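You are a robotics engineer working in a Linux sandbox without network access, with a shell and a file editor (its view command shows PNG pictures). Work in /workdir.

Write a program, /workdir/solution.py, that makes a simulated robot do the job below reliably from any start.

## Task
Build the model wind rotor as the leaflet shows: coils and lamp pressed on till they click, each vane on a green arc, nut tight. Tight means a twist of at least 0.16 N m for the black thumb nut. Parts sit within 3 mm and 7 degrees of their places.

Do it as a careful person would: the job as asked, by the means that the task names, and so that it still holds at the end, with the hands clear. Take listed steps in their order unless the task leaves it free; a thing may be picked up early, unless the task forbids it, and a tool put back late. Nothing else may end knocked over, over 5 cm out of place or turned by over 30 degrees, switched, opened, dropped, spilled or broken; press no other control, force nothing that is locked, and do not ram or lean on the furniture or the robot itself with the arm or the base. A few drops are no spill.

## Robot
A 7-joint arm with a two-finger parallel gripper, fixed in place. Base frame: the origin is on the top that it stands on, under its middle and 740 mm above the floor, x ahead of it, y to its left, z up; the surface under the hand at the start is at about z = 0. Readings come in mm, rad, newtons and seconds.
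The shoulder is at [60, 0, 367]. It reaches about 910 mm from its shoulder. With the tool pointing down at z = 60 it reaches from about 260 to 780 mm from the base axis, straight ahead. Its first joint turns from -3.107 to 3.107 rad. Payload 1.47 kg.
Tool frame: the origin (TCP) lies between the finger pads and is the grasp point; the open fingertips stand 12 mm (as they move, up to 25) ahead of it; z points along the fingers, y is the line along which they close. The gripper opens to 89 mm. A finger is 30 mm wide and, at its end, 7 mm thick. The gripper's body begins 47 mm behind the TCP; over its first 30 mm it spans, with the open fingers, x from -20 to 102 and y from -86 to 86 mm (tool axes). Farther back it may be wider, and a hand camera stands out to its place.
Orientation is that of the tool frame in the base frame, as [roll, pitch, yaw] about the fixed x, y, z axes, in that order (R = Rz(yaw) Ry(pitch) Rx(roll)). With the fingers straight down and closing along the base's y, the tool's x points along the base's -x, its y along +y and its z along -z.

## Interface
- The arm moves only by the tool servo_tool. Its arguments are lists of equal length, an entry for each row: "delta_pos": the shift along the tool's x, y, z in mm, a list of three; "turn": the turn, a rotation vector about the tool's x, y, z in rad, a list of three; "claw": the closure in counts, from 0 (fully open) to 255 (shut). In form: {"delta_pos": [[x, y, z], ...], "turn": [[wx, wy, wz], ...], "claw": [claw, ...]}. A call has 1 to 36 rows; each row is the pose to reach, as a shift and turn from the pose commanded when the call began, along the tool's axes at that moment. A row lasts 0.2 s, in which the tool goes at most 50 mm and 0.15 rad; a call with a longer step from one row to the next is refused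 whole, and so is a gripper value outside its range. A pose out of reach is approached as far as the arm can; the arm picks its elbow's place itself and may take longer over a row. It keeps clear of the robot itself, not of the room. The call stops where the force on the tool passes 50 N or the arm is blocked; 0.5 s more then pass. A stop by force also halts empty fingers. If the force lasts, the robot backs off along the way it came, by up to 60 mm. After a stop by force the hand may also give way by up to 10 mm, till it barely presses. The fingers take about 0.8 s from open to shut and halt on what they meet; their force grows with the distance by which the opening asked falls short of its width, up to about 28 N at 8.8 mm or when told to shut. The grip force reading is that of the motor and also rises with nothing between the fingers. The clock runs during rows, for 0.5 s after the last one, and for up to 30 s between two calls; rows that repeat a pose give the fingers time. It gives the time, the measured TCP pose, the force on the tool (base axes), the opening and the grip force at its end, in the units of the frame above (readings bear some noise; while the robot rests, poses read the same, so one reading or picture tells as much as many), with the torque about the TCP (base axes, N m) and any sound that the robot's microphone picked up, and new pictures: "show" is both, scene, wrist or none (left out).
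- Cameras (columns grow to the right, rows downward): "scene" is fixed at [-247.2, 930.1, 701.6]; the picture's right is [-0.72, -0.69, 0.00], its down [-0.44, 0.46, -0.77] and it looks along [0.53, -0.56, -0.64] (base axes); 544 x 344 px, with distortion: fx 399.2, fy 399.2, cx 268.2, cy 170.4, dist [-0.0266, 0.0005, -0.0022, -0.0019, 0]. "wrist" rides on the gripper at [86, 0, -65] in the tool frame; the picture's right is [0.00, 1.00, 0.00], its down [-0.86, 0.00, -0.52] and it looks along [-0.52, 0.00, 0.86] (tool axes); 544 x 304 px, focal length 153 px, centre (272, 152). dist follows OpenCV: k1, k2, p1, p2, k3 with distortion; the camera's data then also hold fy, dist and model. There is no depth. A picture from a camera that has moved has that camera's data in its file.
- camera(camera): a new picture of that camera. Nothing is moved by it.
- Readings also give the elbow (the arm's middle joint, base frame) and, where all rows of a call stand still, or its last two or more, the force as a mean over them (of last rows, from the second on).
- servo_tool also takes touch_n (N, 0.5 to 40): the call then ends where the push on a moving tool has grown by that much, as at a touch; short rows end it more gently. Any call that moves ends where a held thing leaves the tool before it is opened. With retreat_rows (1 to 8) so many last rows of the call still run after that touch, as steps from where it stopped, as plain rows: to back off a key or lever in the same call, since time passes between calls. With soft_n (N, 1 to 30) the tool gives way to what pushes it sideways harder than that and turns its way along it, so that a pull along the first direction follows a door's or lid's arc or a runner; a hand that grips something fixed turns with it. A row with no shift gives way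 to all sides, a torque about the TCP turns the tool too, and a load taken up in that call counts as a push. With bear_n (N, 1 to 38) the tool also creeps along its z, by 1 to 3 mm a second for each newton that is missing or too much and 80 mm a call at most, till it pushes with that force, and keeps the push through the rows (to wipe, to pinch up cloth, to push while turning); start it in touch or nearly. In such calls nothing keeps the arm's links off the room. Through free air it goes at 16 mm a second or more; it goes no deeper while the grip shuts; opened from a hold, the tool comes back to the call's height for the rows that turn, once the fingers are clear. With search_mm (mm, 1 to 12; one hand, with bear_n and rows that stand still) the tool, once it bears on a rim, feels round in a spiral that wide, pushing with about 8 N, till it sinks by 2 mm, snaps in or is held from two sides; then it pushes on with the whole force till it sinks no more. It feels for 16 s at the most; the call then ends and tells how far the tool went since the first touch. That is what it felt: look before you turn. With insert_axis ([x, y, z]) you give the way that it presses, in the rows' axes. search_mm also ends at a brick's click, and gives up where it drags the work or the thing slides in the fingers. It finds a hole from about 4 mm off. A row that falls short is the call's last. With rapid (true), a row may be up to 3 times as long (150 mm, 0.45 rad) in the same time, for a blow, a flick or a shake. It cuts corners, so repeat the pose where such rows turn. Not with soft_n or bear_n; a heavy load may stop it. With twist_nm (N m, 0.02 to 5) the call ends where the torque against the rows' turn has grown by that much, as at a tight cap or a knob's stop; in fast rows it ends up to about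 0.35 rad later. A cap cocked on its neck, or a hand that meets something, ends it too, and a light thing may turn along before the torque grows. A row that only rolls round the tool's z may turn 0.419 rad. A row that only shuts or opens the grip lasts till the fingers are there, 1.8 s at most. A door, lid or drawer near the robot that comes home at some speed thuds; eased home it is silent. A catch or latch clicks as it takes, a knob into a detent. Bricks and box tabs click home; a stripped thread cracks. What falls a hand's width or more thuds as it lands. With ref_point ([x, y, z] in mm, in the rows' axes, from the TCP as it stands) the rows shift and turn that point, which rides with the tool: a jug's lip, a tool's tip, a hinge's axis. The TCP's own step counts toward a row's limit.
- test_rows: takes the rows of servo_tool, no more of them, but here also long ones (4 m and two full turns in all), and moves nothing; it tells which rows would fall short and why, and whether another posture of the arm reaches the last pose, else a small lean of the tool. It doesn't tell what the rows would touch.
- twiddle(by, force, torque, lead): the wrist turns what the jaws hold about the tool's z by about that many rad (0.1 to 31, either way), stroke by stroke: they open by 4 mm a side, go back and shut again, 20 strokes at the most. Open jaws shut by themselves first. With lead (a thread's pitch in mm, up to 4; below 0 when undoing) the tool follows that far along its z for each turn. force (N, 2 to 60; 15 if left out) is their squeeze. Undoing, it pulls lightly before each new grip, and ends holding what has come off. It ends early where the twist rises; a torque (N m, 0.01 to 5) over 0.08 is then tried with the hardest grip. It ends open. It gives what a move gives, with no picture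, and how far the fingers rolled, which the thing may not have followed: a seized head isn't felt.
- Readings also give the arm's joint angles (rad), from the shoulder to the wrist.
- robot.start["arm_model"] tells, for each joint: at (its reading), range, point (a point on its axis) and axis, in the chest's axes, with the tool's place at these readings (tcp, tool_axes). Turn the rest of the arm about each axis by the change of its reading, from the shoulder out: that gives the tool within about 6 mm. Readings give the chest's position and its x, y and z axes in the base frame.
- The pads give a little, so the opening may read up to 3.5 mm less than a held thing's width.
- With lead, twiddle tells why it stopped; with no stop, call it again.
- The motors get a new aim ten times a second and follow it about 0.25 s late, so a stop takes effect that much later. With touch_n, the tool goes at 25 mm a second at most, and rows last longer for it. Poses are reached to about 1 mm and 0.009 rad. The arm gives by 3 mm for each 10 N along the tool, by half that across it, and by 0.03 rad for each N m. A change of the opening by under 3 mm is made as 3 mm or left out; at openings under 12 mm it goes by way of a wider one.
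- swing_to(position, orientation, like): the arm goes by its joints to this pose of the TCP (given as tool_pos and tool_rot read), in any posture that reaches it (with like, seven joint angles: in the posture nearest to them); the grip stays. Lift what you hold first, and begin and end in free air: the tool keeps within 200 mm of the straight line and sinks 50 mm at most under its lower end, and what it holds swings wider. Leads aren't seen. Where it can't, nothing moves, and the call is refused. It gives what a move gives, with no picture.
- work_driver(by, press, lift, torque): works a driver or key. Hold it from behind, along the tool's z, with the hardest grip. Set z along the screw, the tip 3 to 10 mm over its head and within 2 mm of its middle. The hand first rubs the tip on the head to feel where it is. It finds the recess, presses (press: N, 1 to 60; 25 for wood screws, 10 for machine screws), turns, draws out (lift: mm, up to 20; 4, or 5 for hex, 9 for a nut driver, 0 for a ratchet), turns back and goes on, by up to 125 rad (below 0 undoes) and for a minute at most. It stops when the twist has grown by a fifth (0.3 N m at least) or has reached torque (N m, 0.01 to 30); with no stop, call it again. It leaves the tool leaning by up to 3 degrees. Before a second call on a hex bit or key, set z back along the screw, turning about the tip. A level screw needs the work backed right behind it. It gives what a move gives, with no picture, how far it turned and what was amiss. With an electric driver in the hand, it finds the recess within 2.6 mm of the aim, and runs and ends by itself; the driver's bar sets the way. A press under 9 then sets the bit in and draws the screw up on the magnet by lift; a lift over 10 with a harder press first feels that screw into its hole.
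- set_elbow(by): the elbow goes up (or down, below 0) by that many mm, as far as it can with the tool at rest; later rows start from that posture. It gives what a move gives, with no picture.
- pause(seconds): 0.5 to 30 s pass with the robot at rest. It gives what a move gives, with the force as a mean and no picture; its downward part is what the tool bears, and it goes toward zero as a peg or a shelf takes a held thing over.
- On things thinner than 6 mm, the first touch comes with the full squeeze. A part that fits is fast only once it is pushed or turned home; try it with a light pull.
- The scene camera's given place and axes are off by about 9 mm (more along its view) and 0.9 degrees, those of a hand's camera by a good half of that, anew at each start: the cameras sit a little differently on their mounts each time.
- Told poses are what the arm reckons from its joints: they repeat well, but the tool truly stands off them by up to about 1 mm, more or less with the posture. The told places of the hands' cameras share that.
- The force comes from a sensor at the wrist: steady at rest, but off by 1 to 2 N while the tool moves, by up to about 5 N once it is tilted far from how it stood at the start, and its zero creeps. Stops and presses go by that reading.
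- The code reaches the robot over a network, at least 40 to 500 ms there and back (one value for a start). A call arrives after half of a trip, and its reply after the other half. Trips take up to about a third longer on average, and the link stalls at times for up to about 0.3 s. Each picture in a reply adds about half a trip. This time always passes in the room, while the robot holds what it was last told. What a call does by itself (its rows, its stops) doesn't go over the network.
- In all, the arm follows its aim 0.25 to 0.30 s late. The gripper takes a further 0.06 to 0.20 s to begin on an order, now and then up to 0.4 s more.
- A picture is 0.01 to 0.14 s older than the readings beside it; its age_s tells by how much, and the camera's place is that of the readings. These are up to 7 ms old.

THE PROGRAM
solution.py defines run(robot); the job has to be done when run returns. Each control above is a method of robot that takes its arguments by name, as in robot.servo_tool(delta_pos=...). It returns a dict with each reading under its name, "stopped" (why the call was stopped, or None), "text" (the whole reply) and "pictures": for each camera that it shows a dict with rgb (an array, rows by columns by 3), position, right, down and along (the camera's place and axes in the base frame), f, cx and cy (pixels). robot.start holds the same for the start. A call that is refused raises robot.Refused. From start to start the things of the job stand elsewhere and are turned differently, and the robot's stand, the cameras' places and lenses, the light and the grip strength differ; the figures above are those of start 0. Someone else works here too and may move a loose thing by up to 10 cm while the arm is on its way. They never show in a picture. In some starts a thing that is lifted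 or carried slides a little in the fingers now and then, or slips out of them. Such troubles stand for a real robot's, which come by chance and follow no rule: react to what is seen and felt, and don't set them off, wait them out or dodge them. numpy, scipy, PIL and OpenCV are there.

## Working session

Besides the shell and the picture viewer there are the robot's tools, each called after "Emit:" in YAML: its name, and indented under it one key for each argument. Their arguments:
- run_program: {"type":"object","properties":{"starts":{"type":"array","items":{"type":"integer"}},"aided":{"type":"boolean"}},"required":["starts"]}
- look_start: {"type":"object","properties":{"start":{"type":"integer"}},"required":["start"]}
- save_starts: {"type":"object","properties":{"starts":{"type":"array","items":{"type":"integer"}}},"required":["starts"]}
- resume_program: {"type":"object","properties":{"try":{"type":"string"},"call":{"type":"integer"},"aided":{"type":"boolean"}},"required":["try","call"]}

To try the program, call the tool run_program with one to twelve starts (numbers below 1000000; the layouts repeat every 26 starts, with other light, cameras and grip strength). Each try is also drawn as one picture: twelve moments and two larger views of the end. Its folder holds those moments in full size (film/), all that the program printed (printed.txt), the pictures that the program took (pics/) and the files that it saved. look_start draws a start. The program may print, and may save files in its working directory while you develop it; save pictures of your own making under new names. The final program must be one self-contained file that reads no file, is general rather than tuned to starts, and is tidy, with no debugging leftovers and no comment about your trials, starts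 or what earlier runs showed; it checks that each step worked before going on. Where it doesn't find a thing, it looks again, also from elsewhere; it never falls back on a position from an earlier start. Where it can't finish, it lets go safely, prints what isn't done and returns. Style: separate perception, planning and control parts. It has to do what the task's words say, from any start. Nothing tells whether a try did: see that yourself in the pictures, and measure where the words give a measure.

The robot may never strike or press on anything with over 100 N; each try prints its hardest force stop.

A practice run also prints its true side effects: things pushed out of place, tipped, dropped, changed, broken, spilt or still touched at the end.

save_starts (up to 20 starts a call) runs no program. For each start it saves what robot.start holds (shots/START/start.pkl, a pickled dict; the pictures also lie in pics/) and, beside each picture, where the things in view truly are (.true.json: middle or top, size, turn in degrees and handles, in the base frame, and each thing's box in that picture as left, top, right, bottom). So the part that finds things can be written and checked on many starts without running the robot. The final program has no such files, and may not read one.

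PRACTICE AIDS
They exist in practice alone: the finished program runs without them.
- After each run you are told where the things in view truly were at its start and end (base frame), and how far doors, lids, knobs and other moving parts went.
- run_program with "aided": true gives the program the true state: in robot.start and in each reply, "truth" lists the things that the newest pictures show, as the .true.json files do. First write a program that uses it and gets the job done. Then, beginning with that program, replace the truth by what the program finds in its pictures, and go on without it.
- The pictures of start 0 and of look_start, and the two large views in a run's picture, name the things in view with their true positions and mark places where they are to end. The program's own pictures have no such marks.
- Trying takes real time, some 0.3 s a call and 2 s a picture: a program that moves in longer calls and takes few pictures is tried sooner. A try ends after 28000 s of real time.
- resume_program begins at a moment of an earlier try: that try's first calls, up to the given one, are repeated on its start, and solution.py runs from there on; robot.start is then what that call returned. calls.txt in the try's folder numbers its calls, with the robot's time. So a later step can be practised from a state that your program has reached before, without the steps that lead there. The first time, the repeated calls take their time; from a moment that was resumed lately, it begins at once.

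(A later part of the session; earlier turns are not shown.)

```bash
cd /workdir && cat src/a_geometry.py src/c_perception.py | grep -v '#DBG'
```

```text
import contextlib
import functools
import heapq
import itertools
import math

import cv2
import numpy as np
from scipy import ndimage
from scipy.optimize import linear_sum_assignment
from scipy.spatial import Delaunay
from scipy.spatial.transform import Rotation

# ======================================================================================
# Geometry (mm and rad; a pose is a 4 x 4 matrix)
# ======================================================================================

EX, EY, EZ = np.eye(3)
DEG = math.pi / 180


def norm(v):
    return np.linalg.norm(v, axis=-1)


def unit(v):
    v = np.asarray(v, float)
    return v / np.maximum(norm(v), 1e-12)[..., None]


def heading(angle):
    return np.stack([np.cos(angle), np.sin(angle), np.zeros_like(angle)], -1)


def azimuth(v):
    return math.atan2(v[1], v[0])


def rotation(vector):
    return cv2.Rodrigues(np.asarray(vector, float))[0]


def rotvec(matrix):
    return Rotation.from_matrix(matrix[:3, :3]).as_rotvec()


def axes_from(z, x):
    z = unit(z)
    x = unit(x - z * (z @ x))
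    return np.column_stack([x, np.cross(z, x), z])


def make_pose(position=(0, 0, 0), axes=None):
    pose = np.eye(4)
    pose[:3, 3] = position
    if axes is not None:
        pose[:3, :3] = axes[:3, :3]
    return pose


def flat_pose(position, yaw=0.0):
    return make_pose(position, rotation(EZ * yaw))


def spin(vector):
    return make_pose(axes=rotation(vector))


def inverse(pose):
    return np.linalg.inv(pose)


def carry(pose, points):
    return np.asarray(points, float) @ pose[:3, :3].T + pose[:3, 3]


def place_of(pose):
    return pose[:3, 3].copy()


def yaw_of(pose):
    return azimuth(pose[:3, 0])


def shifted(pose, shift):
    return make_pose(pose[:3, 3] + shift, pose)


def turned(pose, vector, about):
    turn = rotation(vector)
    return make_pose(about + turn @ (pose[:3, 3] - about), turn @ pose[:3, :3])


def turns(count):
    return [spin(EZ * 2 * math.pi * k / count) for k in range(count)]


def column(pose, heights):
    return [shifted(pose, EZ * height) for height in heights]


def at_height(point, z):
    return np.array([point[0], point[1], z], float)


def apart(a, b):
    """Distance between points as seen from above."""
    return norm(np.asarray(a)[..., :2] - np.asarray(b)[..., :2])


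def blend(a, b, share):
    turn = rotation(rotvec(b[:3, :3] @ a[:3, :3].T) * share)
    return make_pose(a[:3, 3] + (b[:3, 3] - a[:3, 3]) * share, turn @ a[:3, :3])


def difference(a, b):
    """How far apart two poses are, in mm and in rad."""
    return norm(a[:3, 3] - b[:3, 3]), math.acos(np.clip(((a[:3, :3] * b[:3, :3]).sum() - 1) / 2, -1, 1))


def steps(a, b, length, turn):
    """Poses on the straight way from a to b, without a."""
    shift, angle = difference(a, b)
    count = max(1, math.ceil(max(shift / length, angle / turn)))
    return [blend(a, b, (k + 1) / count) for k in range(count)]


class Box:
    """A solid block."""

    def __init__(self, low, high, frame=np.eye(4)):
        self.low, self.high = np.minimum(low, high) * 1.0, np.maximum(low, high) * 1.0
        self.frame, self.into = frame, inverse(frame)

    def skeleton(self):
        ends, points = list(zip(self.low, self.high)), []
        for axis, (low, high) in enumerate(ends):
            along = np.linspace(low, high, min(10, 2 + int((high - low) / 6)))
            points += itertools.product(*ends[:axis], along, *ends[axis + 1:])
        return carry(self.frame, np.unique(points, axis=0))

    def hides(self, points, eye, skin):
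        start = carry(self.into, points)
        way = carry(self.into, eye) - start + 1e-9
        a, b = (self.low + skin - start) / way, (self.high - skin - start) / way
        return np.minimum(a, b).max(1).clip(0) < np.maximum(a, b).min(1).clip(None, 1)

    def distance(self, points):
        local = carry(self.into, points)
        out = np.maximum(self.low - local, local - self.high)
        return norm(out.clip(0)) + out.max(-1).clip(None, 0)


class Rod:
    """A solid cylinder along z."""

    def __init__(self, radius, low, high, at=(0, 0)):
        self.radius, self.low, self.high, self.at = radius, low, high, np.array(at[:2], float)

    def skeleton(self):
        around = np.linspace(0, 2 * math.pi, int(np.clip(self.radius, 3, 32)), endpoint=False)
        levels = np.linspace(self.low, self.high, min(20, 2 + int((self.high - self.low) / 10)))
        return np.concatenate([heading(around) * self.radius + at_height(self.at, z) for z in levels])

    def hides(self, points, eye, skin):
        start, way = points[:, :2] - self.at, eye - points + 1e-9
        a, b = (way[:, :2] ** 2).sum(1), (start * way[:, :2]).sum(1)
        root = np.sqrt((b * b - a * ((start ** 2).sum(1) - (self.radius - skin) ** 2)).clip(0))
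        low = (self.low + skin - points[:, 2]) / way[:, 2]
        high = (self.high - skin - points[:, 2]) / way[:, 2]
        enter = np.maximum((-b - root) / a, np.minimum(low, high)).clip(0)
        return enter < np.minimum((root - b) / a, np.maximum(low, high)).clip(None, 1)

    def distance(self, points):
        z = points[..., 2]
        out = np.stack([apart(points, self.at) - self.radius, np.maximum(self.low - z, z - self.high)], -1)
        return norm(out.clip(0)) + out.max(-1).clip(None, 0)




# ======================================================================================
# Perception: pictures, and the fit of a model's edges to them
# ======================================================================================

# How far a pose may give, along and about the base's x, y and z.
FLAT = np.array([30, 30, 0.01, 1e-4, 1e-4, 0.5])
FREE = np.array([30, 30, 10, 0.5, 0.5, 0.5])


def sample(image, uv):
    flat = np.zeros((-(-uv.size // 2048) * 1024 + 1024, 2), np.float32)
    flat[:uv.size // 2] = uv.reshape(-1, 2)
    values = cv2.remap(image, flat.reshape(-1, 1024, 2), None, cv2.INTER_CUBIC, borderMode=cv2.BORDER_REPLICATE)
    return values.reshape(len(flat), -1)[:uv.size // 2].reshape(uv.shape[:-1] + image.shape[2:])


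TONES = "green", "red", "yellow", "wood", "white", "slate", "dark", "spot", "ground"


def ramp(values, zero, one):
    return ((values - zero) / (one - zero)).clip(0, 1)


def tones_of(rgb, white):
    """For each pixel, how well it fits each of the TONES."""
    logs = np.log((cv2.GaussianBlur(rgb, (0, 0), 0.6) + 4) / (white + 4)).astype(np.float32)
    light, red, blue = np.log(np.exp(logs).mean(-1)), logs[..., 0] - logs[..., 1], logs[..., 2] - logs[..., 1]
    purple, warm = red + blue, red - blue
    usual = cv2.medianBlur((200 + 60 * light).clip(0, 255).astype(np.uint8), 31)
    lighter = light - (usual.astype(np.float32) - 200) / 60
    grey = ramp(purple, -0.07, -0.01) * ramp(purple, 0.35, 0.2) * ramp(abs(warm), 0.4, 0.25)
    return np.dstack([ramp(red, -0.25, -0.45) * ramp(purple, -0.2, -0.35),
                      ramp(purple, 0.25, 0.5) * ramp(red, 0.3, 0.5),
                      ramp(blue, -0.33, -0.55) * ramp(purple, -0.17, -0.35),
                      ramp(warm, 0.1, 0.28) * ramp(warm, 0.8, 0.6) * ramp(abs(purple + 0.08), 0.25, 0.15) * ramp(light, -1.4, -1),
                      ramp(light, -0.6, -0.35) * ramp(abs(warm), 0.25, 0.12) * ramp(abs(purple), 0.14, 0.05),
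                      grey * ramp(warm, -0.05, -0.13) * ramp(light, -1.5, -1.1) * ramp(light, -0.2, -0.45),
                      grey * ramp(light, -0.6, -0.95),
                      ramp(abs(lighter), 0.08, 0.3),
                      ramp(purple, 0.01, -0.04) * ramp(purple, -0.35, -0.2) * ramp(light, -1.7, -1.3)])


def told_pose(picture):
    axes = np.column_stack([picture[key] for key in ("right", "down", "along")])
    return make_pose(picture["position"], Rotation.from_matrix(axes).as_matrix())


class Camera:
    """The hand camera: its told place on the tool, how it truly sits off that, its white and how clear its edges are."""

    def __init__(self, picture, tool):
        self.mount, self.error = inverse(tool) @ told_pose(picture), np.zeros(6)
        self.white, self.clarity = np.full(3, 200.0), 1.0


class View:
    """One picture of the hand camera."""

    def __init__(self, camera, picture, opening):
        self.camera, self.hand, self.told = camera, hand_shape(round(opening), False), told_pose(picture)
        self.tool = self.told @ inverse(camera.mount)
        self.rgb, self.toned = picture["rgb"].astype(np.float32), None
        self.focal, self.centre = picture["f"], np.array([picture["cx"], picture["cy"]]) - 0.5

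    @property
    def pose(self):
        return self.told @ make_pose(self.camera.error[:3], rotation(self.camera.error[3:]))

    @property
    def eye(self):
        return place_of(self.pose)

    def project(self, points):
        local = carry(inverse(self.pose), points)
        return local[..., :2] / local[..., 2:].clip(1e-3) * self.focal + self.centre

    def shows(self, points, others=()):
        """Which points lie in the picture, hidden neither by the hand nor by the other things."""
        seen = np.all(np.abs(self.project(points) - self.centre) < self.centre - 3, 1)
        for thing, skin in [(Thing(self.hand, self.tool), -1.5)] + [(thing, -0.5) for thing in others]:
            into = inverse(thing.pose)
            if seen.any():
                seen[seen] = ~thing.shape.hides(carry(into, points[seen]), carry(into, self.eye), skin)
        return seen

    @property
    def tones(self):
        if self.toned is None or self.toned[0] is not self.camera.white:
            self.toned = self.camera.white, tones_of(self.rgb, self.camera.white)
        return self.toned[1]

    def slants(self):
        """For each pixel, the way across its edge with the angle doubled; short where there is no clear edge."""
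        logs = np.log(cv2.GaussianBlur(self.rgb, (0, 0), 0.6) + 40)
        across = cv2.Sobel(logs, -1, 1, 0) + 1j * cv2.Sobel(logs, -1, 0, 1)
        doubled, energy = (ndimage.gaussian_filter(values.sum(-1), 0.6) for values in (across ** 2, abs(across) ** 2))
        pixels = np.indices(energy.shape)[::-1].reshape(2, -1).T
        rays = np.column_stack([pixels - self.centre, np.full(len(pixels), self.focal)])
        doubled *= self.shows(carry(self.pose, 3 * rays)).reshape(energy.shape) / (energy + 0.1)
        return np.dstack([doubled.real, doubled.imag]).astype(np.float32)

    def match(self, thing, shifts, others=()):
        """For each shift of the thing, how well its outline runs along the picture's edges."""
        points, normals, _ = self.outline(thing, others)
        doubled = (normals @ [1, 1j]) ** 2
        found = sample(self.slants, self.project(points + shifts[:, None]))
        return (found[..., 0] @ doubled.real + found[..., 1] @ doubled.imag) / (len(points) + 15)

    def outline(self, thing, others=()):
        """The thing's edge points in sight: their places, their outward ways in the picture, their cues."""
        eye = carry(inverse(thing.pose), self.eye)
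        pieces = [edge.seen_from(eye) for edge in thing.shape.edges]
        cues = np.repeat([edge.cue for edge in thing.shape.edges], [len(piece) for piece in pieces])
        local = np.concatenate(pieces)
        points, (tangents, outward) = carry(thing.pose, local[:, 0]), (local[:, 1:] @ thing.pose[:3, :3].T).swapaxes(0, 1)
        uv = self.project(points)
        normals = unit(self.project(points + 0.1 * tangents) - uv)[:, ::-1] * [1, -1]
        normals *= np.sign(((self.project(points + 0.1 * outward) - uv) * normals).sum(1))[:, None]
        seen = ~thing.shape.hides(local[:, 0], eye) & self.shows(points, others)
        if GREEN in cues:
            rays = unit(local[:, 0] - eye)
            beside = unit(np.cross(rays, local[:, 1]))
            beside *= np.sign((beside * local[:, 2]).sum(1))[:, None]
            seen &= ~thing.shape.hides(eye + 3 * (local[:, 0] + 0.7 * beside - eye), eye, 0)
        return points[seen], normals[seen], cues[seen]

    def nearest_edges(self, points, normals, cues, reach):
        """For each point, how many pixels outward the best edge within reach lies, and its strength."""
        offsets = np.arange(-reach - 0.75, reach + 0.76, 0.25)
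        uv = self.project(points)[:, None] + normals[:, None] * offsets[:, None]
        sideways = (normals[:, ::-1] * [0.6, -0.6])[:, None]
        profile = sum(sample(self.rgb, uv + k * sideways) for k in (-1, 0, 1)) / 3
        strength = edge_strength(profile[:, :-4], profile[:, 4:], cues[:, None])
        before, here, after = strength[:, :-2], strength[:, 1:-1], strength[:, 2:]
        offsets = offsets[3:-3] + 0.125 * (before - after) / np.minimum(before - 2 * here + after, -1e-6)
        peaks = here * ((here >= before) & (here >= after))
        best = np.arange(len(points)), (peaks / (1 + (offsets / reach) ** 2)).argmax(1)
        return offsets[best].clip(-reach, reach), peaks[best].clip(0, 1)


def edge_strength(inner, outer, cues):
    """About 1 where the colours on the two sides make a clear edge of the cue's kind."""
    step = (outer - inner) / (6 + 0.06 * (outer + inner).mean(-1, keepdims=True))
    return np.choose(cues, [norm(step) / 1.7, step.mean(-1), -step.mean(-1), step @ [1.25, -1.1, 0]])


def fit(things, views, give, reaches=(3, 2, 1.5), others=(), calibrate=False, frame=np.eye(3)):
    """Moves the things, and if asked the camera's error, till the edges lie on those of the views."""
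    camera = views[0].camera
    stiffness = 1 / np.concatenate([np.tile(give, len(things)), [6] * 3 + [0.012] * 3]) ** 2
    moved = np.concatenate([np.zeros(6 * len(things)), camera.error * calibrate])
    for reach in reaches:
        rows, misses, trust = [], [], []
        for (k, thing), view in itertools.product(enumerate(things), views):
            points, normals, cues = view.outline(thing, others)
            offsets, strength = view.nearest_edges(points, normals, cues, reach)
            axes, rays = view.pose[:3, :3], carry(inverse(view.pose), points)
            slope = np.column_stack([normals, -(normals * rays[:, :2]).sum(1) / rays[:, 2]]) * view.focal / rays[:, 2:]
            row = np.zeros((len(points), len(moved)))
            pull = slope @ axes.T
            row[:, 6 * k:6 * k + 6] = np.hstack([pull @ frame, np.cross(points - thing.middle, pull) @ frame])
            row[:, -6:] = -np.hstack([slope, np.cross(rays, slope)]) * calibrate
            rows.append(row), misses.append(offsets), trust.append(strength ** 2)
        rows, misses, trust = map(np.concatenate, (rows, misses, trust))
        step = np.zeros(len(moved))
        for spread in reach * np.array([1, 0.5, 0.35, 0.3]):
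            weighted = rows.T * trust / (1 + ((misses - rows @ step) / spread) ** 2) ** 2
            step = np.linalg.solve(weighted @ rows + np.diag(stiffness), weighted @ misses - stiffness * moved)
        moved += step
        camera.error += step[-6:]
        for thing, change in zip(things, step.reshape(-1, 6)):
            thing.pose = shifted(turned(thing.pose, frame @ change[3:], thing.middle), frame @ change[:3])


def agreement(thing, view, others=()):
    """The share of the thing's edges in sight that the picture bears out."""
    points, normals, cues = view.outline(thing, others)
    offsets, strength = view.nearest_edges(points, normals, cues, 1.5)
    return (strength * np.exp(-(offsets / 0.8) ** 2)).sum() / (len(points) + 3) / view.camera.clarity
```

```bash
cd /workdir && cat src/c_search.py | grep -v '#DBG'
```

```text
# ======================================================================================
# Perception: finding things in a chart of the table
# ======================================================================================

def band(inner, outer, x0=0.0):
    return lambda x, y: (np.hypot(x - x0, y) >= inner) & (np.hypot(x - x0, y) < outer)


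def patch(half_x, y0, y1):
    return lambda x, y: (abs(x) < half_x) & (y > y0) & (y < y1)


def border(half_x, half_y, inner, outer):
    return lambda x, y: abs(np.maximum(abs(x) - half_x, abs(y) - half_y) - (inner + outer) / 2) < (outer - inner) / 2


class Pattern:
    """How a thing looks from above at height z: regions that have a tone and regions that lack one."""

    def __init__(self, z, size, period, has, lacks):
        self.z, self.size, self.has, self.lacks = z, size, has, lacks
        self.cell = 2 if size < 35 else 4 if size < 100 else 8
        self.yaws = np.arange(0, period, min(0.4, 1.5 * self.cell / size)) if period else [0.0]

    def kernel(self, region, yaw):
        count = math.ceil(self.size / self.cell) * 2 + 1
        x, y = np.meshgrid(*[(shares(3 * count) - 0.5) * count * self.cell] * 2)
        inside = region(x * math.cos(yaw) + y * math.sin(yaw), y * math.cos(yaw) - x * math.sin(yaw))
        return (inside.reshape(count, 3, count, 3).sum((1, 3)) / inside.sum()).astype(np.float32)

    def match(self, maps):
        """For each cell of the tones' maps, the pattern's best score and the yaw that gives it."""
        scores, yaws = 0, 0
        for yaw in self.yaws:
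            means = np.array([cv2.filter2D(maps[tone], -1, self.kernel(region, yaw), borderType=cv2.BORDER_CONSTANT)
                              for tone, region in self.has + self.lacks])
            score = means[:len(self.has)].prod(0) * (1 - means[len(self.has):]).prod(0)
            scores, yaws = np.maximum(score, scores), np.where(score > scores, yaw, yaws)
        return scores, yaws


class Chart:
    """The tones of the table from above, merged from several views, in cells of 2 mm."""

    def __init__(self, views, low, high, screens=()):
        self.views, self.screens, self.layers = views, screens, {}
        self.low = np.array(low[:2], float)
        self.counts = np.ceil((np.array(high[:2]) - self.low) / 8).astype(int) * 4

    def grid(self, z, cell):
        x, y = (self.low[k] + (np.arange(self.counts[k] * 2 // cell) + 0.5) * cell for k in (0, 1))
        return np.stack(np.broadcast_arrays(x[None], y[:, None], z), -1)

    def layer(self, z):
        if z not in self.layers:
            coarse, fine = self.grid(z, 8), self.grid(z, 2)
            total, weights = np.zeros(fine.shape[:2] + (len(TONES),), np.float32), np.full(fine.shape[:2], 1e-9)
            for view in self.views:
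                steep = unit(view.eye - coarse)[..., 2]
                seen = steep > 0.4
                seen[seen] = view.shows(coarse[seen], self.screens)
                weight = cv2.resize(ndimage.binary_erosion(seen, border_value=1) * steep ** (6 if z < 40 else 1), None, fx=4, fy=4)
                used = weight > 0
                uv = view.project(fine[used])
                total[used] += np.hstack([sample(some, uv) for some in np.dsplit(view.tones, 3)]) * weight[used, None]
                weights += weight
            self.layers[z] = (total / weights[..., None]).clip(0, 1).astype(np.float32)
        return self.layers[z]

    def find(self, pattern, count, known=()):
        """The likeliest places of the pattern outside the known things, as (score, flat pose)."""
        grid, maps, found = self.grid(0, pattern.cell), {}, []
        free = np.ones(grid.shape[:2], np.uint8)
        for thing in known:
            corners = (thing.points[:, :2] - self.low) / pattern.cell
            cv2.fillConvexPoly(free, cv2.convexHull(corners.astype(np.int32)), 0)
        for tone, _ in pattern.has + pattern.lacks:
            layer = self.layer(pattern.z)[..., TONES.index(tone)]
            maps[tone] = cv2.resize(layer, free.shape[::-1], interpolation=cv2.INTER_AREA) * free
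        for turn in range(count):
            if turn == 0 or pattern.cell > 2:
                scores, yaws = pattern.match(maps)
            scores *= free
            best = np.unravel_index(scores.argmax(), scores.shape)
            found.append((scores[best], flat_pose(grid[best], yaws[best])))
            local = carry(inverse(found[-1][1]), grid)
            free[norm(local) < 18] = 0
            tone, region = pattern.has[0]
            maps[tone][ndimage.binary_dilation(region(local[..., 0], local[..., 1]), iterations=2)] *= 0.3
        return [(score, pose) for score, pose in found if score > 0.04]


def board_pattern(bare):
    return Pattern(12, 235, math.pi, [("wood", border(135, 155, -18, -2))] + [("wood", border(135, 155, -bare, -2))] * 2,
                   [("wood", border(135, 155, 2, 18))] * 2)


def round_pattern(z, inner, outer, *tones):
    around = band(outer + 3, outer * 1.2 + 7)
    return Pattern(z, outer * 1.2 + 7, 0, [(tone, band(inner, outer - 1)) for tone in tones] + [("ground", around)],
                   [(tones[0], around)])


def lying_vane(z, half_length):
    return Pattern(z, 62, math.pi, [("green", patch(half_length, -19, 19))] * 2, [("green", border(43, 21, 4, 12))])


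LYING_LAMP = Pattern(21, 26, 2 * math.pi, [("yellow", band(0, 8, 7)), ("white", band(0, 8, -9))],
                     [("yellow", band(20, 26)), ("white", band(20, 26))])
LYING_VANE = lying_vane(21, 42)
DARK_RING, YELLOW_RING = round_pattern(21, 0, 13.5, "dark", "spot"), round_pattern(21, 0, 11, "yellow")
PATTERNS = {GREEN_PLATE: round_pattern(12, 0, 72, "green"), WHITE_PLATE: round_pattern(12, 20, 72, "white"),
            DISC: Pattern(12, 70, 0, [("dark", band(0, 26)), ("dark", band(45, 52)), ("ground", band(55, 68))], [("ground", band(0, 50))]),
            BASE: Pattern(21, 150, math.pi, [("slate", border(100, 75, -30, -2)), ("ground", border(100, 75, 3, 18))], []),
            COLLAR: round_pattern(12, 4, 11, "red"),
            TUBE: Pattern(75, 18, 0, [("spot", band(0, 8)), ("ground", band(11, 17))], [("ground", band(0, 7)), ("spot", band(11, 17))]),
            COIL: DARK_RING, NUT: DARK_RING, BEARING: YELLOW_RING, LAMP: YELLOW_RING,
            VANE_BOARD: board_pattern(135), DISC_BOARD: board_pattern(18)}
LYING_PATTERNS = {VANE: LYING_VANE, LAMP: LYING_LAMP}
FALLEN_PATTERNS = {plate: Pattern(28, 100, 0, [(tone, band(18, plate.radius - 8))] * 2, [(tone, band(plate.radius + 8, plate.radius + 25))])
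                   for plate, tone in ((GREEN_PLATE, "green"), (WHITE_PLATE, "white"), (DISC, "dark"))}

# Turns about a shape's own axis that a pattern cannot tell apart.
QUARTER = np.arange(0, 90, 15) * DEG
LOOKALIKE_TURNS = {BASE: (0, math.pi), VANE_BOARD: (0, math.pi), VANE: np.arange(8) * math.pi / 4,
                   GREEN_PLATE: QUARTER, WHITE_PLATE: QUARTER, DISC: QUARTER}

# The share of a part in some tone at which it is ruled out, and at which it is fully believed.
TINTS = {VANE: ("green", 0.02, 0.09), GREEN_PLATE: ("green", 0.2, 0.5), COLLAR: ("red", 0.1, 0.4), NUT: ("dark", 0.1, 0.4),
         LAMP: ("yellow", 0.1, 0.3), BEARING: ("yellow", 0.1, 0.3), COIL: ("green", 0.25, 0.1), TUBE: ("green", 0.9, 0.6)}
LYING_TINTS = {VANE: ("green", 0.5, 0.97), TUBE: ("spot", 0.1, 0.4)}  # these hold as well for a part that lies
TABLE_COLOUR = np.array([0.454, 0.5, 0.507])  # as a share of white


def best_views(thing, views, screens, count=3):
    points = carry(thing.pose, thing.shape.points[::1 + len(thing.shape.points) // 30])
    points = points[points[:, 2] < points[:, 2].min() + 100]
    worth = [view.shows(points, screens).mean() ** 2 / norm(view.eye - points.mean(0)) ** 2 for view in views]
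    return [views[k] for k in np.argsort(worth)[::-1][:count] if worth[k] >= 0.25 * max(worth)]


def share_of(tone, points, views, others):
    """How much of the tone the views show at these points."""
    found = [sample(view.tones[..., TONES.index(tone)], view.project(points[view.shows(points, others)])) for view in views]
    return np.concatenate(found + [[0]]).clip(0, 1).mean()


def credit(thing, views, others=()):
    """How well the views bear the thing's edges and its colour out, from 0 to 1."""
    score = np.mean([agreement(thing, view, others) for view in views]) * ramp(thing.points[:, 2].min(), -13, -3)
    if thing.shape is TUBE:  # its sides mirror the table, and any two parallel lines would pass for them
        ends = credit(Thing(TUBE_ENDS, thing.pose), views, others)
        score = min(max(score, ends) if thing.upright else score, 1.3 * ends)
    tables = [TINTS] if thing.upright else [TINTS, LYING_TINTS]
    for tone, none, full in (table[thing.shape] for table in tables if thing.shape in table):
        score *= ramp(share_of(tone, carry(thing.pose, thing.shape.core), views, others), none, full)
        if tone in ("yellow", "red"):  # a fold in a rag has its own colour all round it
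            around = thing.middle + heading(2 * math.pi * shares(24)) * 1.7 * thing.shape.size
            score *= ramp(share_of(tone, around, views, others), 0.35, 0.15)
    return score


def face_base(base, views):
    """Turns the base round if the lamp's pin and its label show at the opposite corner."""
    corner = np.array([(x, y, BASE_TOP) for x in range(34, 88) for y in range(-69, -48)])
    base.pose = max((base.pose @ turn for turn in turns(2)),
                    key=lambda pose: np.median([sample(view.rgb, view.project(carry(pose, corner))).std(0).sum() for view in views]))


def settle(shape, poses, views, give, others=(), reach=4):
    """Fits the shape from each of the poses and their lookalikes, and returns the best (credit, thing)."""
    trials = [Thing(shape, turned(pose, pose[:3, 2] * turn, carry(pose, shape.middle)))
              for pose in poses for turn in LOOKALIKE_TURNS.get(shape, [0])]
    for thing in trials:
        fit([thing], views, give, np.geomspace(reach, 2, 4), others)
    best = max(trials, key=lambda thing: credit(thing, views, others))
    fit([best], views, give, (2, 1.5), others)
    return credit(best, views, others), best


def track(group, views, span):
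    """The motion of the group's first thing, if it is seen to have slid by up to span with the rest on it; else None."""
    def moved(motion):
        return [Thing(thing.shape, motion @ thing.pose) for thing in group]

    def score(motion):
        thing, *riders = moved(motion)
        return credit(thing, views, riders)

    def likeliest(angle):
        turn = turned(np.eye(4), EZ * angle, group[0].middle)
        thing, *riders = moved(turn)
        thing, *riders = moved(shifted(turn, shifts[sum(view.match(thing, shifts, riders) for view in views).argmax()]))
        fit([thing], views, FLAT, (4, 3, 2, 1.5), riders)
        return thing.pose @ inverse(group[0].pose)

    before = score(np.eye(4))
    if before > 0.55:
        return None
    shifts = np.array([(x, y, 0) for x, y in itertools.product(np.arange(-span, span, 2.5), repeat=2) if math.hypot(x, y) < span])
    motion = max(map(likeliest, (shares(group[0].shape.size / 10) - 0.5) * 0.5), key=score)
    return motion if score(motion) > max(0.45, before + 0.15) else None


def fallen_plate(thing, views, others):
    """The (credit, thing) of a plate that may have come down on other things and lie tilted."""
    rims = [Thing(RIMS[thing.shape], shifted(turned(thing.pose, lean / 80, thing.middle), EZ * height))
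            for height in (0, 20, 45) for lean in SIDESTEPS[:9]]
    for rim in rims:
        fit([rim], views, FREE * [1, 1, 3, 1, 1, 1], (20, 14, 10, 7, 5, 3, 2), others)
    return settle(thing.shape, [max(rims, key=lambda rim: credit(rim, views, others)).pose], views, FREE, others)


def close_fit(thing, views, others):
    """The (credit, thing) that close views show at a thing's place; one that stands is level unless they show otherwise."""
    shape, foot = thing.shape, thing.points[:, 2].min()
    if thing.upright:
        foot = Thing(shape, thing.levelled).points[:, 2].min()
        floors = (0, BOARD_TOP) if foot < BOARD_TOP + 3 and shape is not VANE else [foot]
        trials = [(settle(shape, [shifted(thing.levelled, EZ * (z - foot))], views, FLAT, others, 8), z) for z in floors]
        (score, seen), _ = max(trials, key=lambda trial: trial[0][0] - 0.02 * abs(trial[1] - foot))
    else:
        score, seen = settle(shape, [thing.pose], views, FREE, others, 8)
    if thing.upright or score < 0.68:
        poses = [seen.pose] + [shifted(thing.pose, aside / 4) for aside in SIDESTEPS[1:9] if not thing.upright]
        if 0.25 < score < 0.6:
            poses += [shifted(seen.pose, unit(seen.middle - view.eye) * depth) for view in views for depth in (-16, -8, 8, 16)]
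        if shape.radius < 16 and score < 0.5:
            under = at_height(seen.middle, foot)
            poses += [shifted(turn @ lying_poses(shape)[0], under) for turn in turns(12)] + [make_pose(under)]
        loose_score, loose = fallen_plate(thing, views, others) if shape in RIMS else settle(shape, poses, views, FREE, others, 8)
        if loose_score > score + (0.15 if thing.upright else 0.03) and loose.points[:, 2].min() > -6:
            return loose_score, loose
    return score, seen


def held_vane(load, view):
    """The (agreement, pose) of a vane that is held by its posts and may have rolled or be the other way round."""
    def trial(flip, roll, tip, slide):
        pose = turned(load.pose @ flat_pose(EZ * slide, (flip + roll) * DEG), EY * tip * DEG, EZ * 18)
        seen = Thing(VANE, view.tool @ pose)
        fit([seen], [view], [0.4, 4, 4, 0.08, 0.004, 0.12], (4, 3, 2, 1.5), frame=axes_from(seen.pose[:3, 2], view.tool[:3, 1]))
        return agreement(seen, view) - 0.02 * np.count_nonzero([flip, roll, tip, slide]), seen.pose @ spin(EZ * flip * DEG)

    guesses = itertools.product((0, 180), (0, 12, -12), ((0, 0), (6, 0), (-6, 0), (0, 7), (0, -7)))
    score, pose = max((trial(flip, roll, *slip) for flip, roll, slip in guesses), key=lambda found: found[0])
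    return score, pose @ make_pose(unit(carry(inverse(pose), view.eye)) * [2, 2, -2])  # blur thins the posts, as distance does


def hanging_vane(load, view, others):
    """The pose in the tool's frame of a vane that is held by its top; only its ends show whether it has slid or tipped."""
    def trial(slide, tip, give):
        seen = Thing(VANE_ENDS, turned(shifted(ends.pose, -EZ * slide), frame[:, 1] * tip * DEG, ends.middle + EZ * 15))
        fit([seen], [view], give, (3, 2, 1.5), others, frame=frame)
        return agreement(seen, view, others), inverse(view.tool) @ shifted(seen.pose, -blur)

    ends, frame = Thing(VANE_ENDS, view.tool @ load.pose), axes_from(EZ, view.tool[:3, 0])
    blur = 2.5 * unit(ends.top - view.eye)  # blur makes it look that much farther off
    ends.pose = shifted(ends.pose, blur)
    if len(view.outline(ends, others)[0]) < len(view.outline(ends)[0]) - 1:
        return load.pose
    trials = [trial(slide, tip, [1, 0.5, 3, 0.004, 0.05, 0.03]) for slide in (0, 4, 8, 12) for tip in (0, 4, -4, 8, -8)]
    score, pose = max(trials, key=lambda found: found[0])
    return pose if score > max(0.45, trial(0, 0, [1, 0.5, 1, 0.004, 0.004, 0.004])[0] + 0.12) else load.pose


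def held_pose(load, views, others, may_tip):
    """The pose of a load in the tool's frame; it may have slid downward and tipped between the pads."""
    def score(pose, view):
        seen = Thing(load.shape, view.tool @ pose)
        frame = axes_from(seen.middle - view.eye, view.tool[:3, 1])
        fit([seen], [view], [0.5, 0.3, 3, 0.002, 0.002, 0.002], (2, 1.5, 1.5), others, frame=frame)
        return agreement(seen, view, others)

    def trial(slide, tip):
        pose = turned(shifted(load.pose, -tool[2, :3] * slide), EY * tip * DEG, EZ * 18)
        doubt = (0.25 if load.shape is TUBE else 0.07) * (bool(slide) + bool(tip)) + 0.004 * (slide + abs(tip))
        return np.mean([score(pose, view) for view in views]) - doubt, pose

    def twisted(pose, twist):
        plate = Thing(load.shape, pose @ spin(EZ * twist * DEG))
        fit([plate], views[:1], [2, 2, 2, 0.03, 0.03, 0.03], (3, 2, 1.5), others)
        return plate

    tool = views[0].tool
    trials = [trial(slide, tip) for slide in range(0, 13, 2) for tip in ((0, 4, -4, 8, -8) if may_tip else [0])]
    best, pose = max(trials, key=lambda found: found[0])
    seen = Thing(load.shape, tool @ (pose if best > 0.3 else load.pose))
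    if load.shape in SLABS:
        seen = max((twisted(seen.pose, twist) for twist in range(-12, 13, 3) if load.shape is GREEN_PLATE or not twist),
                   key=lambda plate: agreement(plate, views[0], others) - 0.1 * difference(plate.pose, seen.pose)[1])
    elif load.shape is VANE and may_tip and best < 0.4:
        seen.pose = max(held_vane(load, views[0]), (max(0.43, best + 0.15), seen.pose), key=lambda found: found[0])[1]
    return inverse(tool) @ seen.pose


def rotor_turn(things, views, others, angles):
    """The turn about the first thing's axis, by one of the angles, that lays all the things best on the views."""
    def motion(angle):
        return turned(np.eye(4), EZ * angle, things[0].middle)

    def score(angle):
        moved = [Thing(thing.shape, motion(angle) @ thing.pose) for thing in things]
        return sum(credit(thing, views, others + moved[:k] + moved[k + 1:]) for k, thing in enumerate(moved)) - 0.02 * abs(angle)

    return motion(max(angles, key=score))


def search(chart, scene, shapes, lying=False):
    """Finds things of these shapes, which share a pattern, as far as they are there."""
    pattern = (LYING_PATTERNS if lying else PATTERNS)[shapes[0]]
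    boards = scene.all(VANE_BOARD, DISC_BOARD)
    known = [thing for thing in scene.things if thing.shape not in (TABLE, BACKDROP) and thing not in boards]
    spare = 0 if pattern is LYING_VANE else {2: 7, 4: 2, 8: 1}[pattern.cell]
    table = []
    for likeness, spot in chart.find(pattern, len(shapes) + spare, boards if shapes[0] in (VANE_BOARD, DISC_BOARD) else known):
        if pattern.cell < 8:
            spot = shifted(spot, EZ * scene.floor(place_of(spot)))
            likeness /= 1 + (min([apart(board.middle, place_of(spot)) for board in boards] or [0]) / 380) ** 6
        row = {}
        for shape in set(shapes):
            pose = spot @ lying_poses(shape)[0] if lying else spot
            views = best_views(Thing(shape, pose), chart.views, chart.screens)
            score, thing = settle(shape, [pose], views, FREE if lying else FLAT, chart.screens)
            row[shape] = score * likeness ** 0.5, thing
        table.append([row[shape] for shape in shapes])
    scores = np.array([[score for score, _ in row] for row in table]).reshape(-1, len(shapes))
    chosen = [table[i][j] for i, j in zip(*linear_sum_assignment(scores, maximize=True))]
    return [thing for score, thing in chosen if score > 0.1]


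def scan(views, scene, shape, goal):
    """The likeliest poses of a part by its outline alone: on its way into the goal, or at rest anywhere in sight."""
    def best(pose, shifts):
        thing = Thing(shape, pose)
        near = sorted(views, key=lambda view: norm(view.project(thing.middle) - view.centre * [1, 0.7]))[:2]
        scores = np.mean([view.match(thing, shifts, [scene.stand]) for view in near], 0)
        return scores.max(), Thing(shape, shifted(pose, shifts[scores.argmax()]))

    rests = [] if shape is VANE else [np.eye(4)]
    if shape.radius < 16:
        count = 48 if shape is TUBE else 16
        rests += [turn @ lying_poses(shape)[0] for turn in turns(count)[:count if shape is LAMP else count // 2]]
    hits = [best(goal.anchor.pose @ seat, np.outer(np.arange(0, goal.rise + 2, 2), EZ)) for seat in goal.seats[:8]]
    cells = np.array([(x, y, 0) for x in range(-24, 25, 2) for y in range(-24, 25, 2)])
    for x, y in itertools.product(*(range(low, high, 50) for low, high in zip(*WORKSPACE))):
        if any(apart(view.eye, (x, y)) < 0.9 * view.eye[2] for view in views):
            shifts = cells + np.outer(scene.floor(cells + (x, y, 0)), EZ)
            hits += [best(shifted(rest, (x, y, 0)), shifts) for rest in rests]
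    hits = (thing for _, thing in sorted(hits, key=lambda hit: -hit[0]) if not scene.is_taken(thing))
    return [settle(shape, [thing.pose], best_views(thing, views, [scene.stand]), FLAT, scene.screens(thing), 3)[1]
            for thing in itertools.islice(hits, 12)]


def strays(views, scene):
    """The likeliest poses of a vane that stands in a holder, lies on other things or leans on them."""
    screens = scene.all(STAND, LEAFLET, VANE, GREEN_PLATE)
    chart = Chart(views, *WORKSPACE, screens)
    found = [Thing(VANE, board.pose @ seat) for board in scene.all(VANE_BOARD) for seat in HOLDER_SEATS]
    for vane in found:
        fit([vane], best_views(vane, views, screens), FLAT, (5, 3, 2), screens)
    for z in 20, 38, 55, 72:
        for _, spot in chart.find(lying_vane(z, 36), 1):
            poses = [shifted(spot, EZ * (z - 5)) @ spin(EY * (slope + math.pi / 2)) @ make_pose(-VANE.middle) for slope in (0, 0.45, -0.45)]
            found.append(settle(VANE, poses, best_views(Thing(VANE, poses[0]), views, screens), FREE, screens, 6)[1])
    return found


def candidates(views, scene, shape, goal):
    """Where a part that is missing may be, the likeliest first."""
    chart, found = Chart(views, *WORKSPACE, scene.all(STAND, LEAFLET)), scan(views, scene, shape, goal)
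    for lying, patterns in enumerate((PATTERNS, LYING_PATTERNS)):
        found += search(chart, scene, [shape], lying) if shape in patterns else []
    found += strays(views, scene) if shape is VANE else []
    for _, spot in chart.find(FALLEN_PATTERNS[shape], 3) if shape in RIMS else ():
        plate = Thing(shape, spot)
        found.append(fallen_plate(plate, best_views(plate, views, chart.screens), scene.screens(plate))[1])
    scores = {thing: credit(thing, best_views(thing, views, chart.screens), scene.screens(thing))
              for thing in found if not scene.is_taken(thing)}
    found = [thing for thing in sorted(scores, key=scores.get, reverse=True) if scores[thing] > 0.2]
    return [thing for k, thing in enumerate(found) if all(norm(thing.middle - other.middle) > 12 for other in found[:k])]


def find_leaflet(views, scene):
    """Finds the leaflet, which stands behind the gap between the boards and parallel to them."""
    boards = scene.all(VANE_BOARD, DISC_BOARD)
    gap = np.mean([place_of(board.pose) for board in boards], 0)
    bench = flat_pose(gap, yaw_of(boards[0].pose) + math.pi * ((gap - SHOULDER) @ boards[0].pose[:3, 1] < 0))
    poses = [bench @ make_pose((x, y, 0)) for x in range(-100, 101, 20) for y in range(150, 231, 10)]
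    views = best_views(Thing(LEAFLET, poses[len(poses) // 2]), views, [scene.stand])
    return settle(LEAFLET, poses, views, FLAT * [1, 1, 1, 1, 1, 0.02], [scene.stand])[1]


def take_white(views, screens):
    """Sets the camera's white by the white plate, which is the brightest big disc on a darker ground."""
    grid = Chart(views, *WORKSPACE).grid(12, 8)
    colours = np.zeros(grid.shape)
    nearest = np.full(grid.shape[:2], math.inf)
    for view in views:
        closer = (apart(grid, view.eye) < nearest) & view.shows(grid.reshape(-1, 3), screens).reshape(nearest.shape)
        colours[closer], nearest[closer] = sample(view.rgb, view.project(grid[closer])), apart(grid[closer], view.eye)
    pattern, light = Pattern(12, 100, 0, [], []), colours.min(-1)
    inside, around = (pattern.kernel(region, 0) > 0 for region in (band(24, 66), band(78, 94)))
    score = ndimage.percentile_filter(light, 25, footprint=inside) - ndimage.percentile_filter(light, 75, footprint=around)
    distance = apart(grid, grid[np.unravel_index(score.argmax(), score.shape)])
    white = np.median(colours[distance < 62], 0)
    if white.max() > 228:  # an overexposed plate loses its hue, which the table then has to give
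        guesses = colours[distance < 450].clip(1) / TABLE_COLOUR
        misfit = np.log(guesses / white)
        hue = np.median(guesses[(np.ptp(misfit, axis=1) < 0.25) & (abs(misfit.mean(1)) < 0.45)], 0)
        white = hue * (white / hue).max()
    views[0].camera.white = white


def calibrate(plate, far, close, screens):
    """Finds how the camera sits on the hand from views of a plate, and tells whether they all agree."""
    camera, trials = far[0].camera, []
    rough = camera.error
    for shift in SIDESTEPS[:9]:
        camera.error, seen = rough + np.append(0.2 * shift @ camera.mount[:3, :3], np.zeros(3)), Thing(plate.shape, plate.pose)
        fit([seen], far, FLAT, (6, 4, 2), screens)
        fit([seen], far + close, FLAT, (10, 8, 6, 4, 3, 2, 1.5), screens, calibrate=True)
        trials.append(([agreement(seen, view, screens) for view in close], camera.error, seen.pose))
    scores, camera.error, plate.pose = max(trials, key=lambda trial: min(trial[0]))
    camera.clarity = np.clip(camera.clarity * np.mean(scores) / 0.78, 0.7, 1.05)
    return min(scores) > 0.75 * max(scores) > 0.3


def take_stock(views, scene, wanted):
    """Adds to the scene what it lacks of the wanted shapes, as far as the views show it."""
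    chart = None
    for shapes, lying in SEARCH_ORDER:
        lacking = [shape for shape in shapes for _ in range(wanted.count(shape) - len(scene.all(shape)))]
        if lacking:
            if chart is None or chart.screens != scene.all(STAND, LEAFLET):
                chart = Chart(views, *WORKSPACE, scene.all(STAND, LEAFLET))
            scene.things += search(chart, scene, lacking, lying)


WORKSPACE = (-400, -850), (950, 850)
SEARCH_ORDER = [((VANE_BOARD,), False), ((DISC_BOARD,), False), ((BASE,), False),
                ((GREEN_PLATE,), False), ((WHITE_PLATE,), False), ((DISC,), False),
                ((VANE,), True), ((LAMP,), True), ((LAMP, BEARING), False), ((COIL, NUT), False),
                ((COLLAR,), False), ((TUBE,), False)]
```

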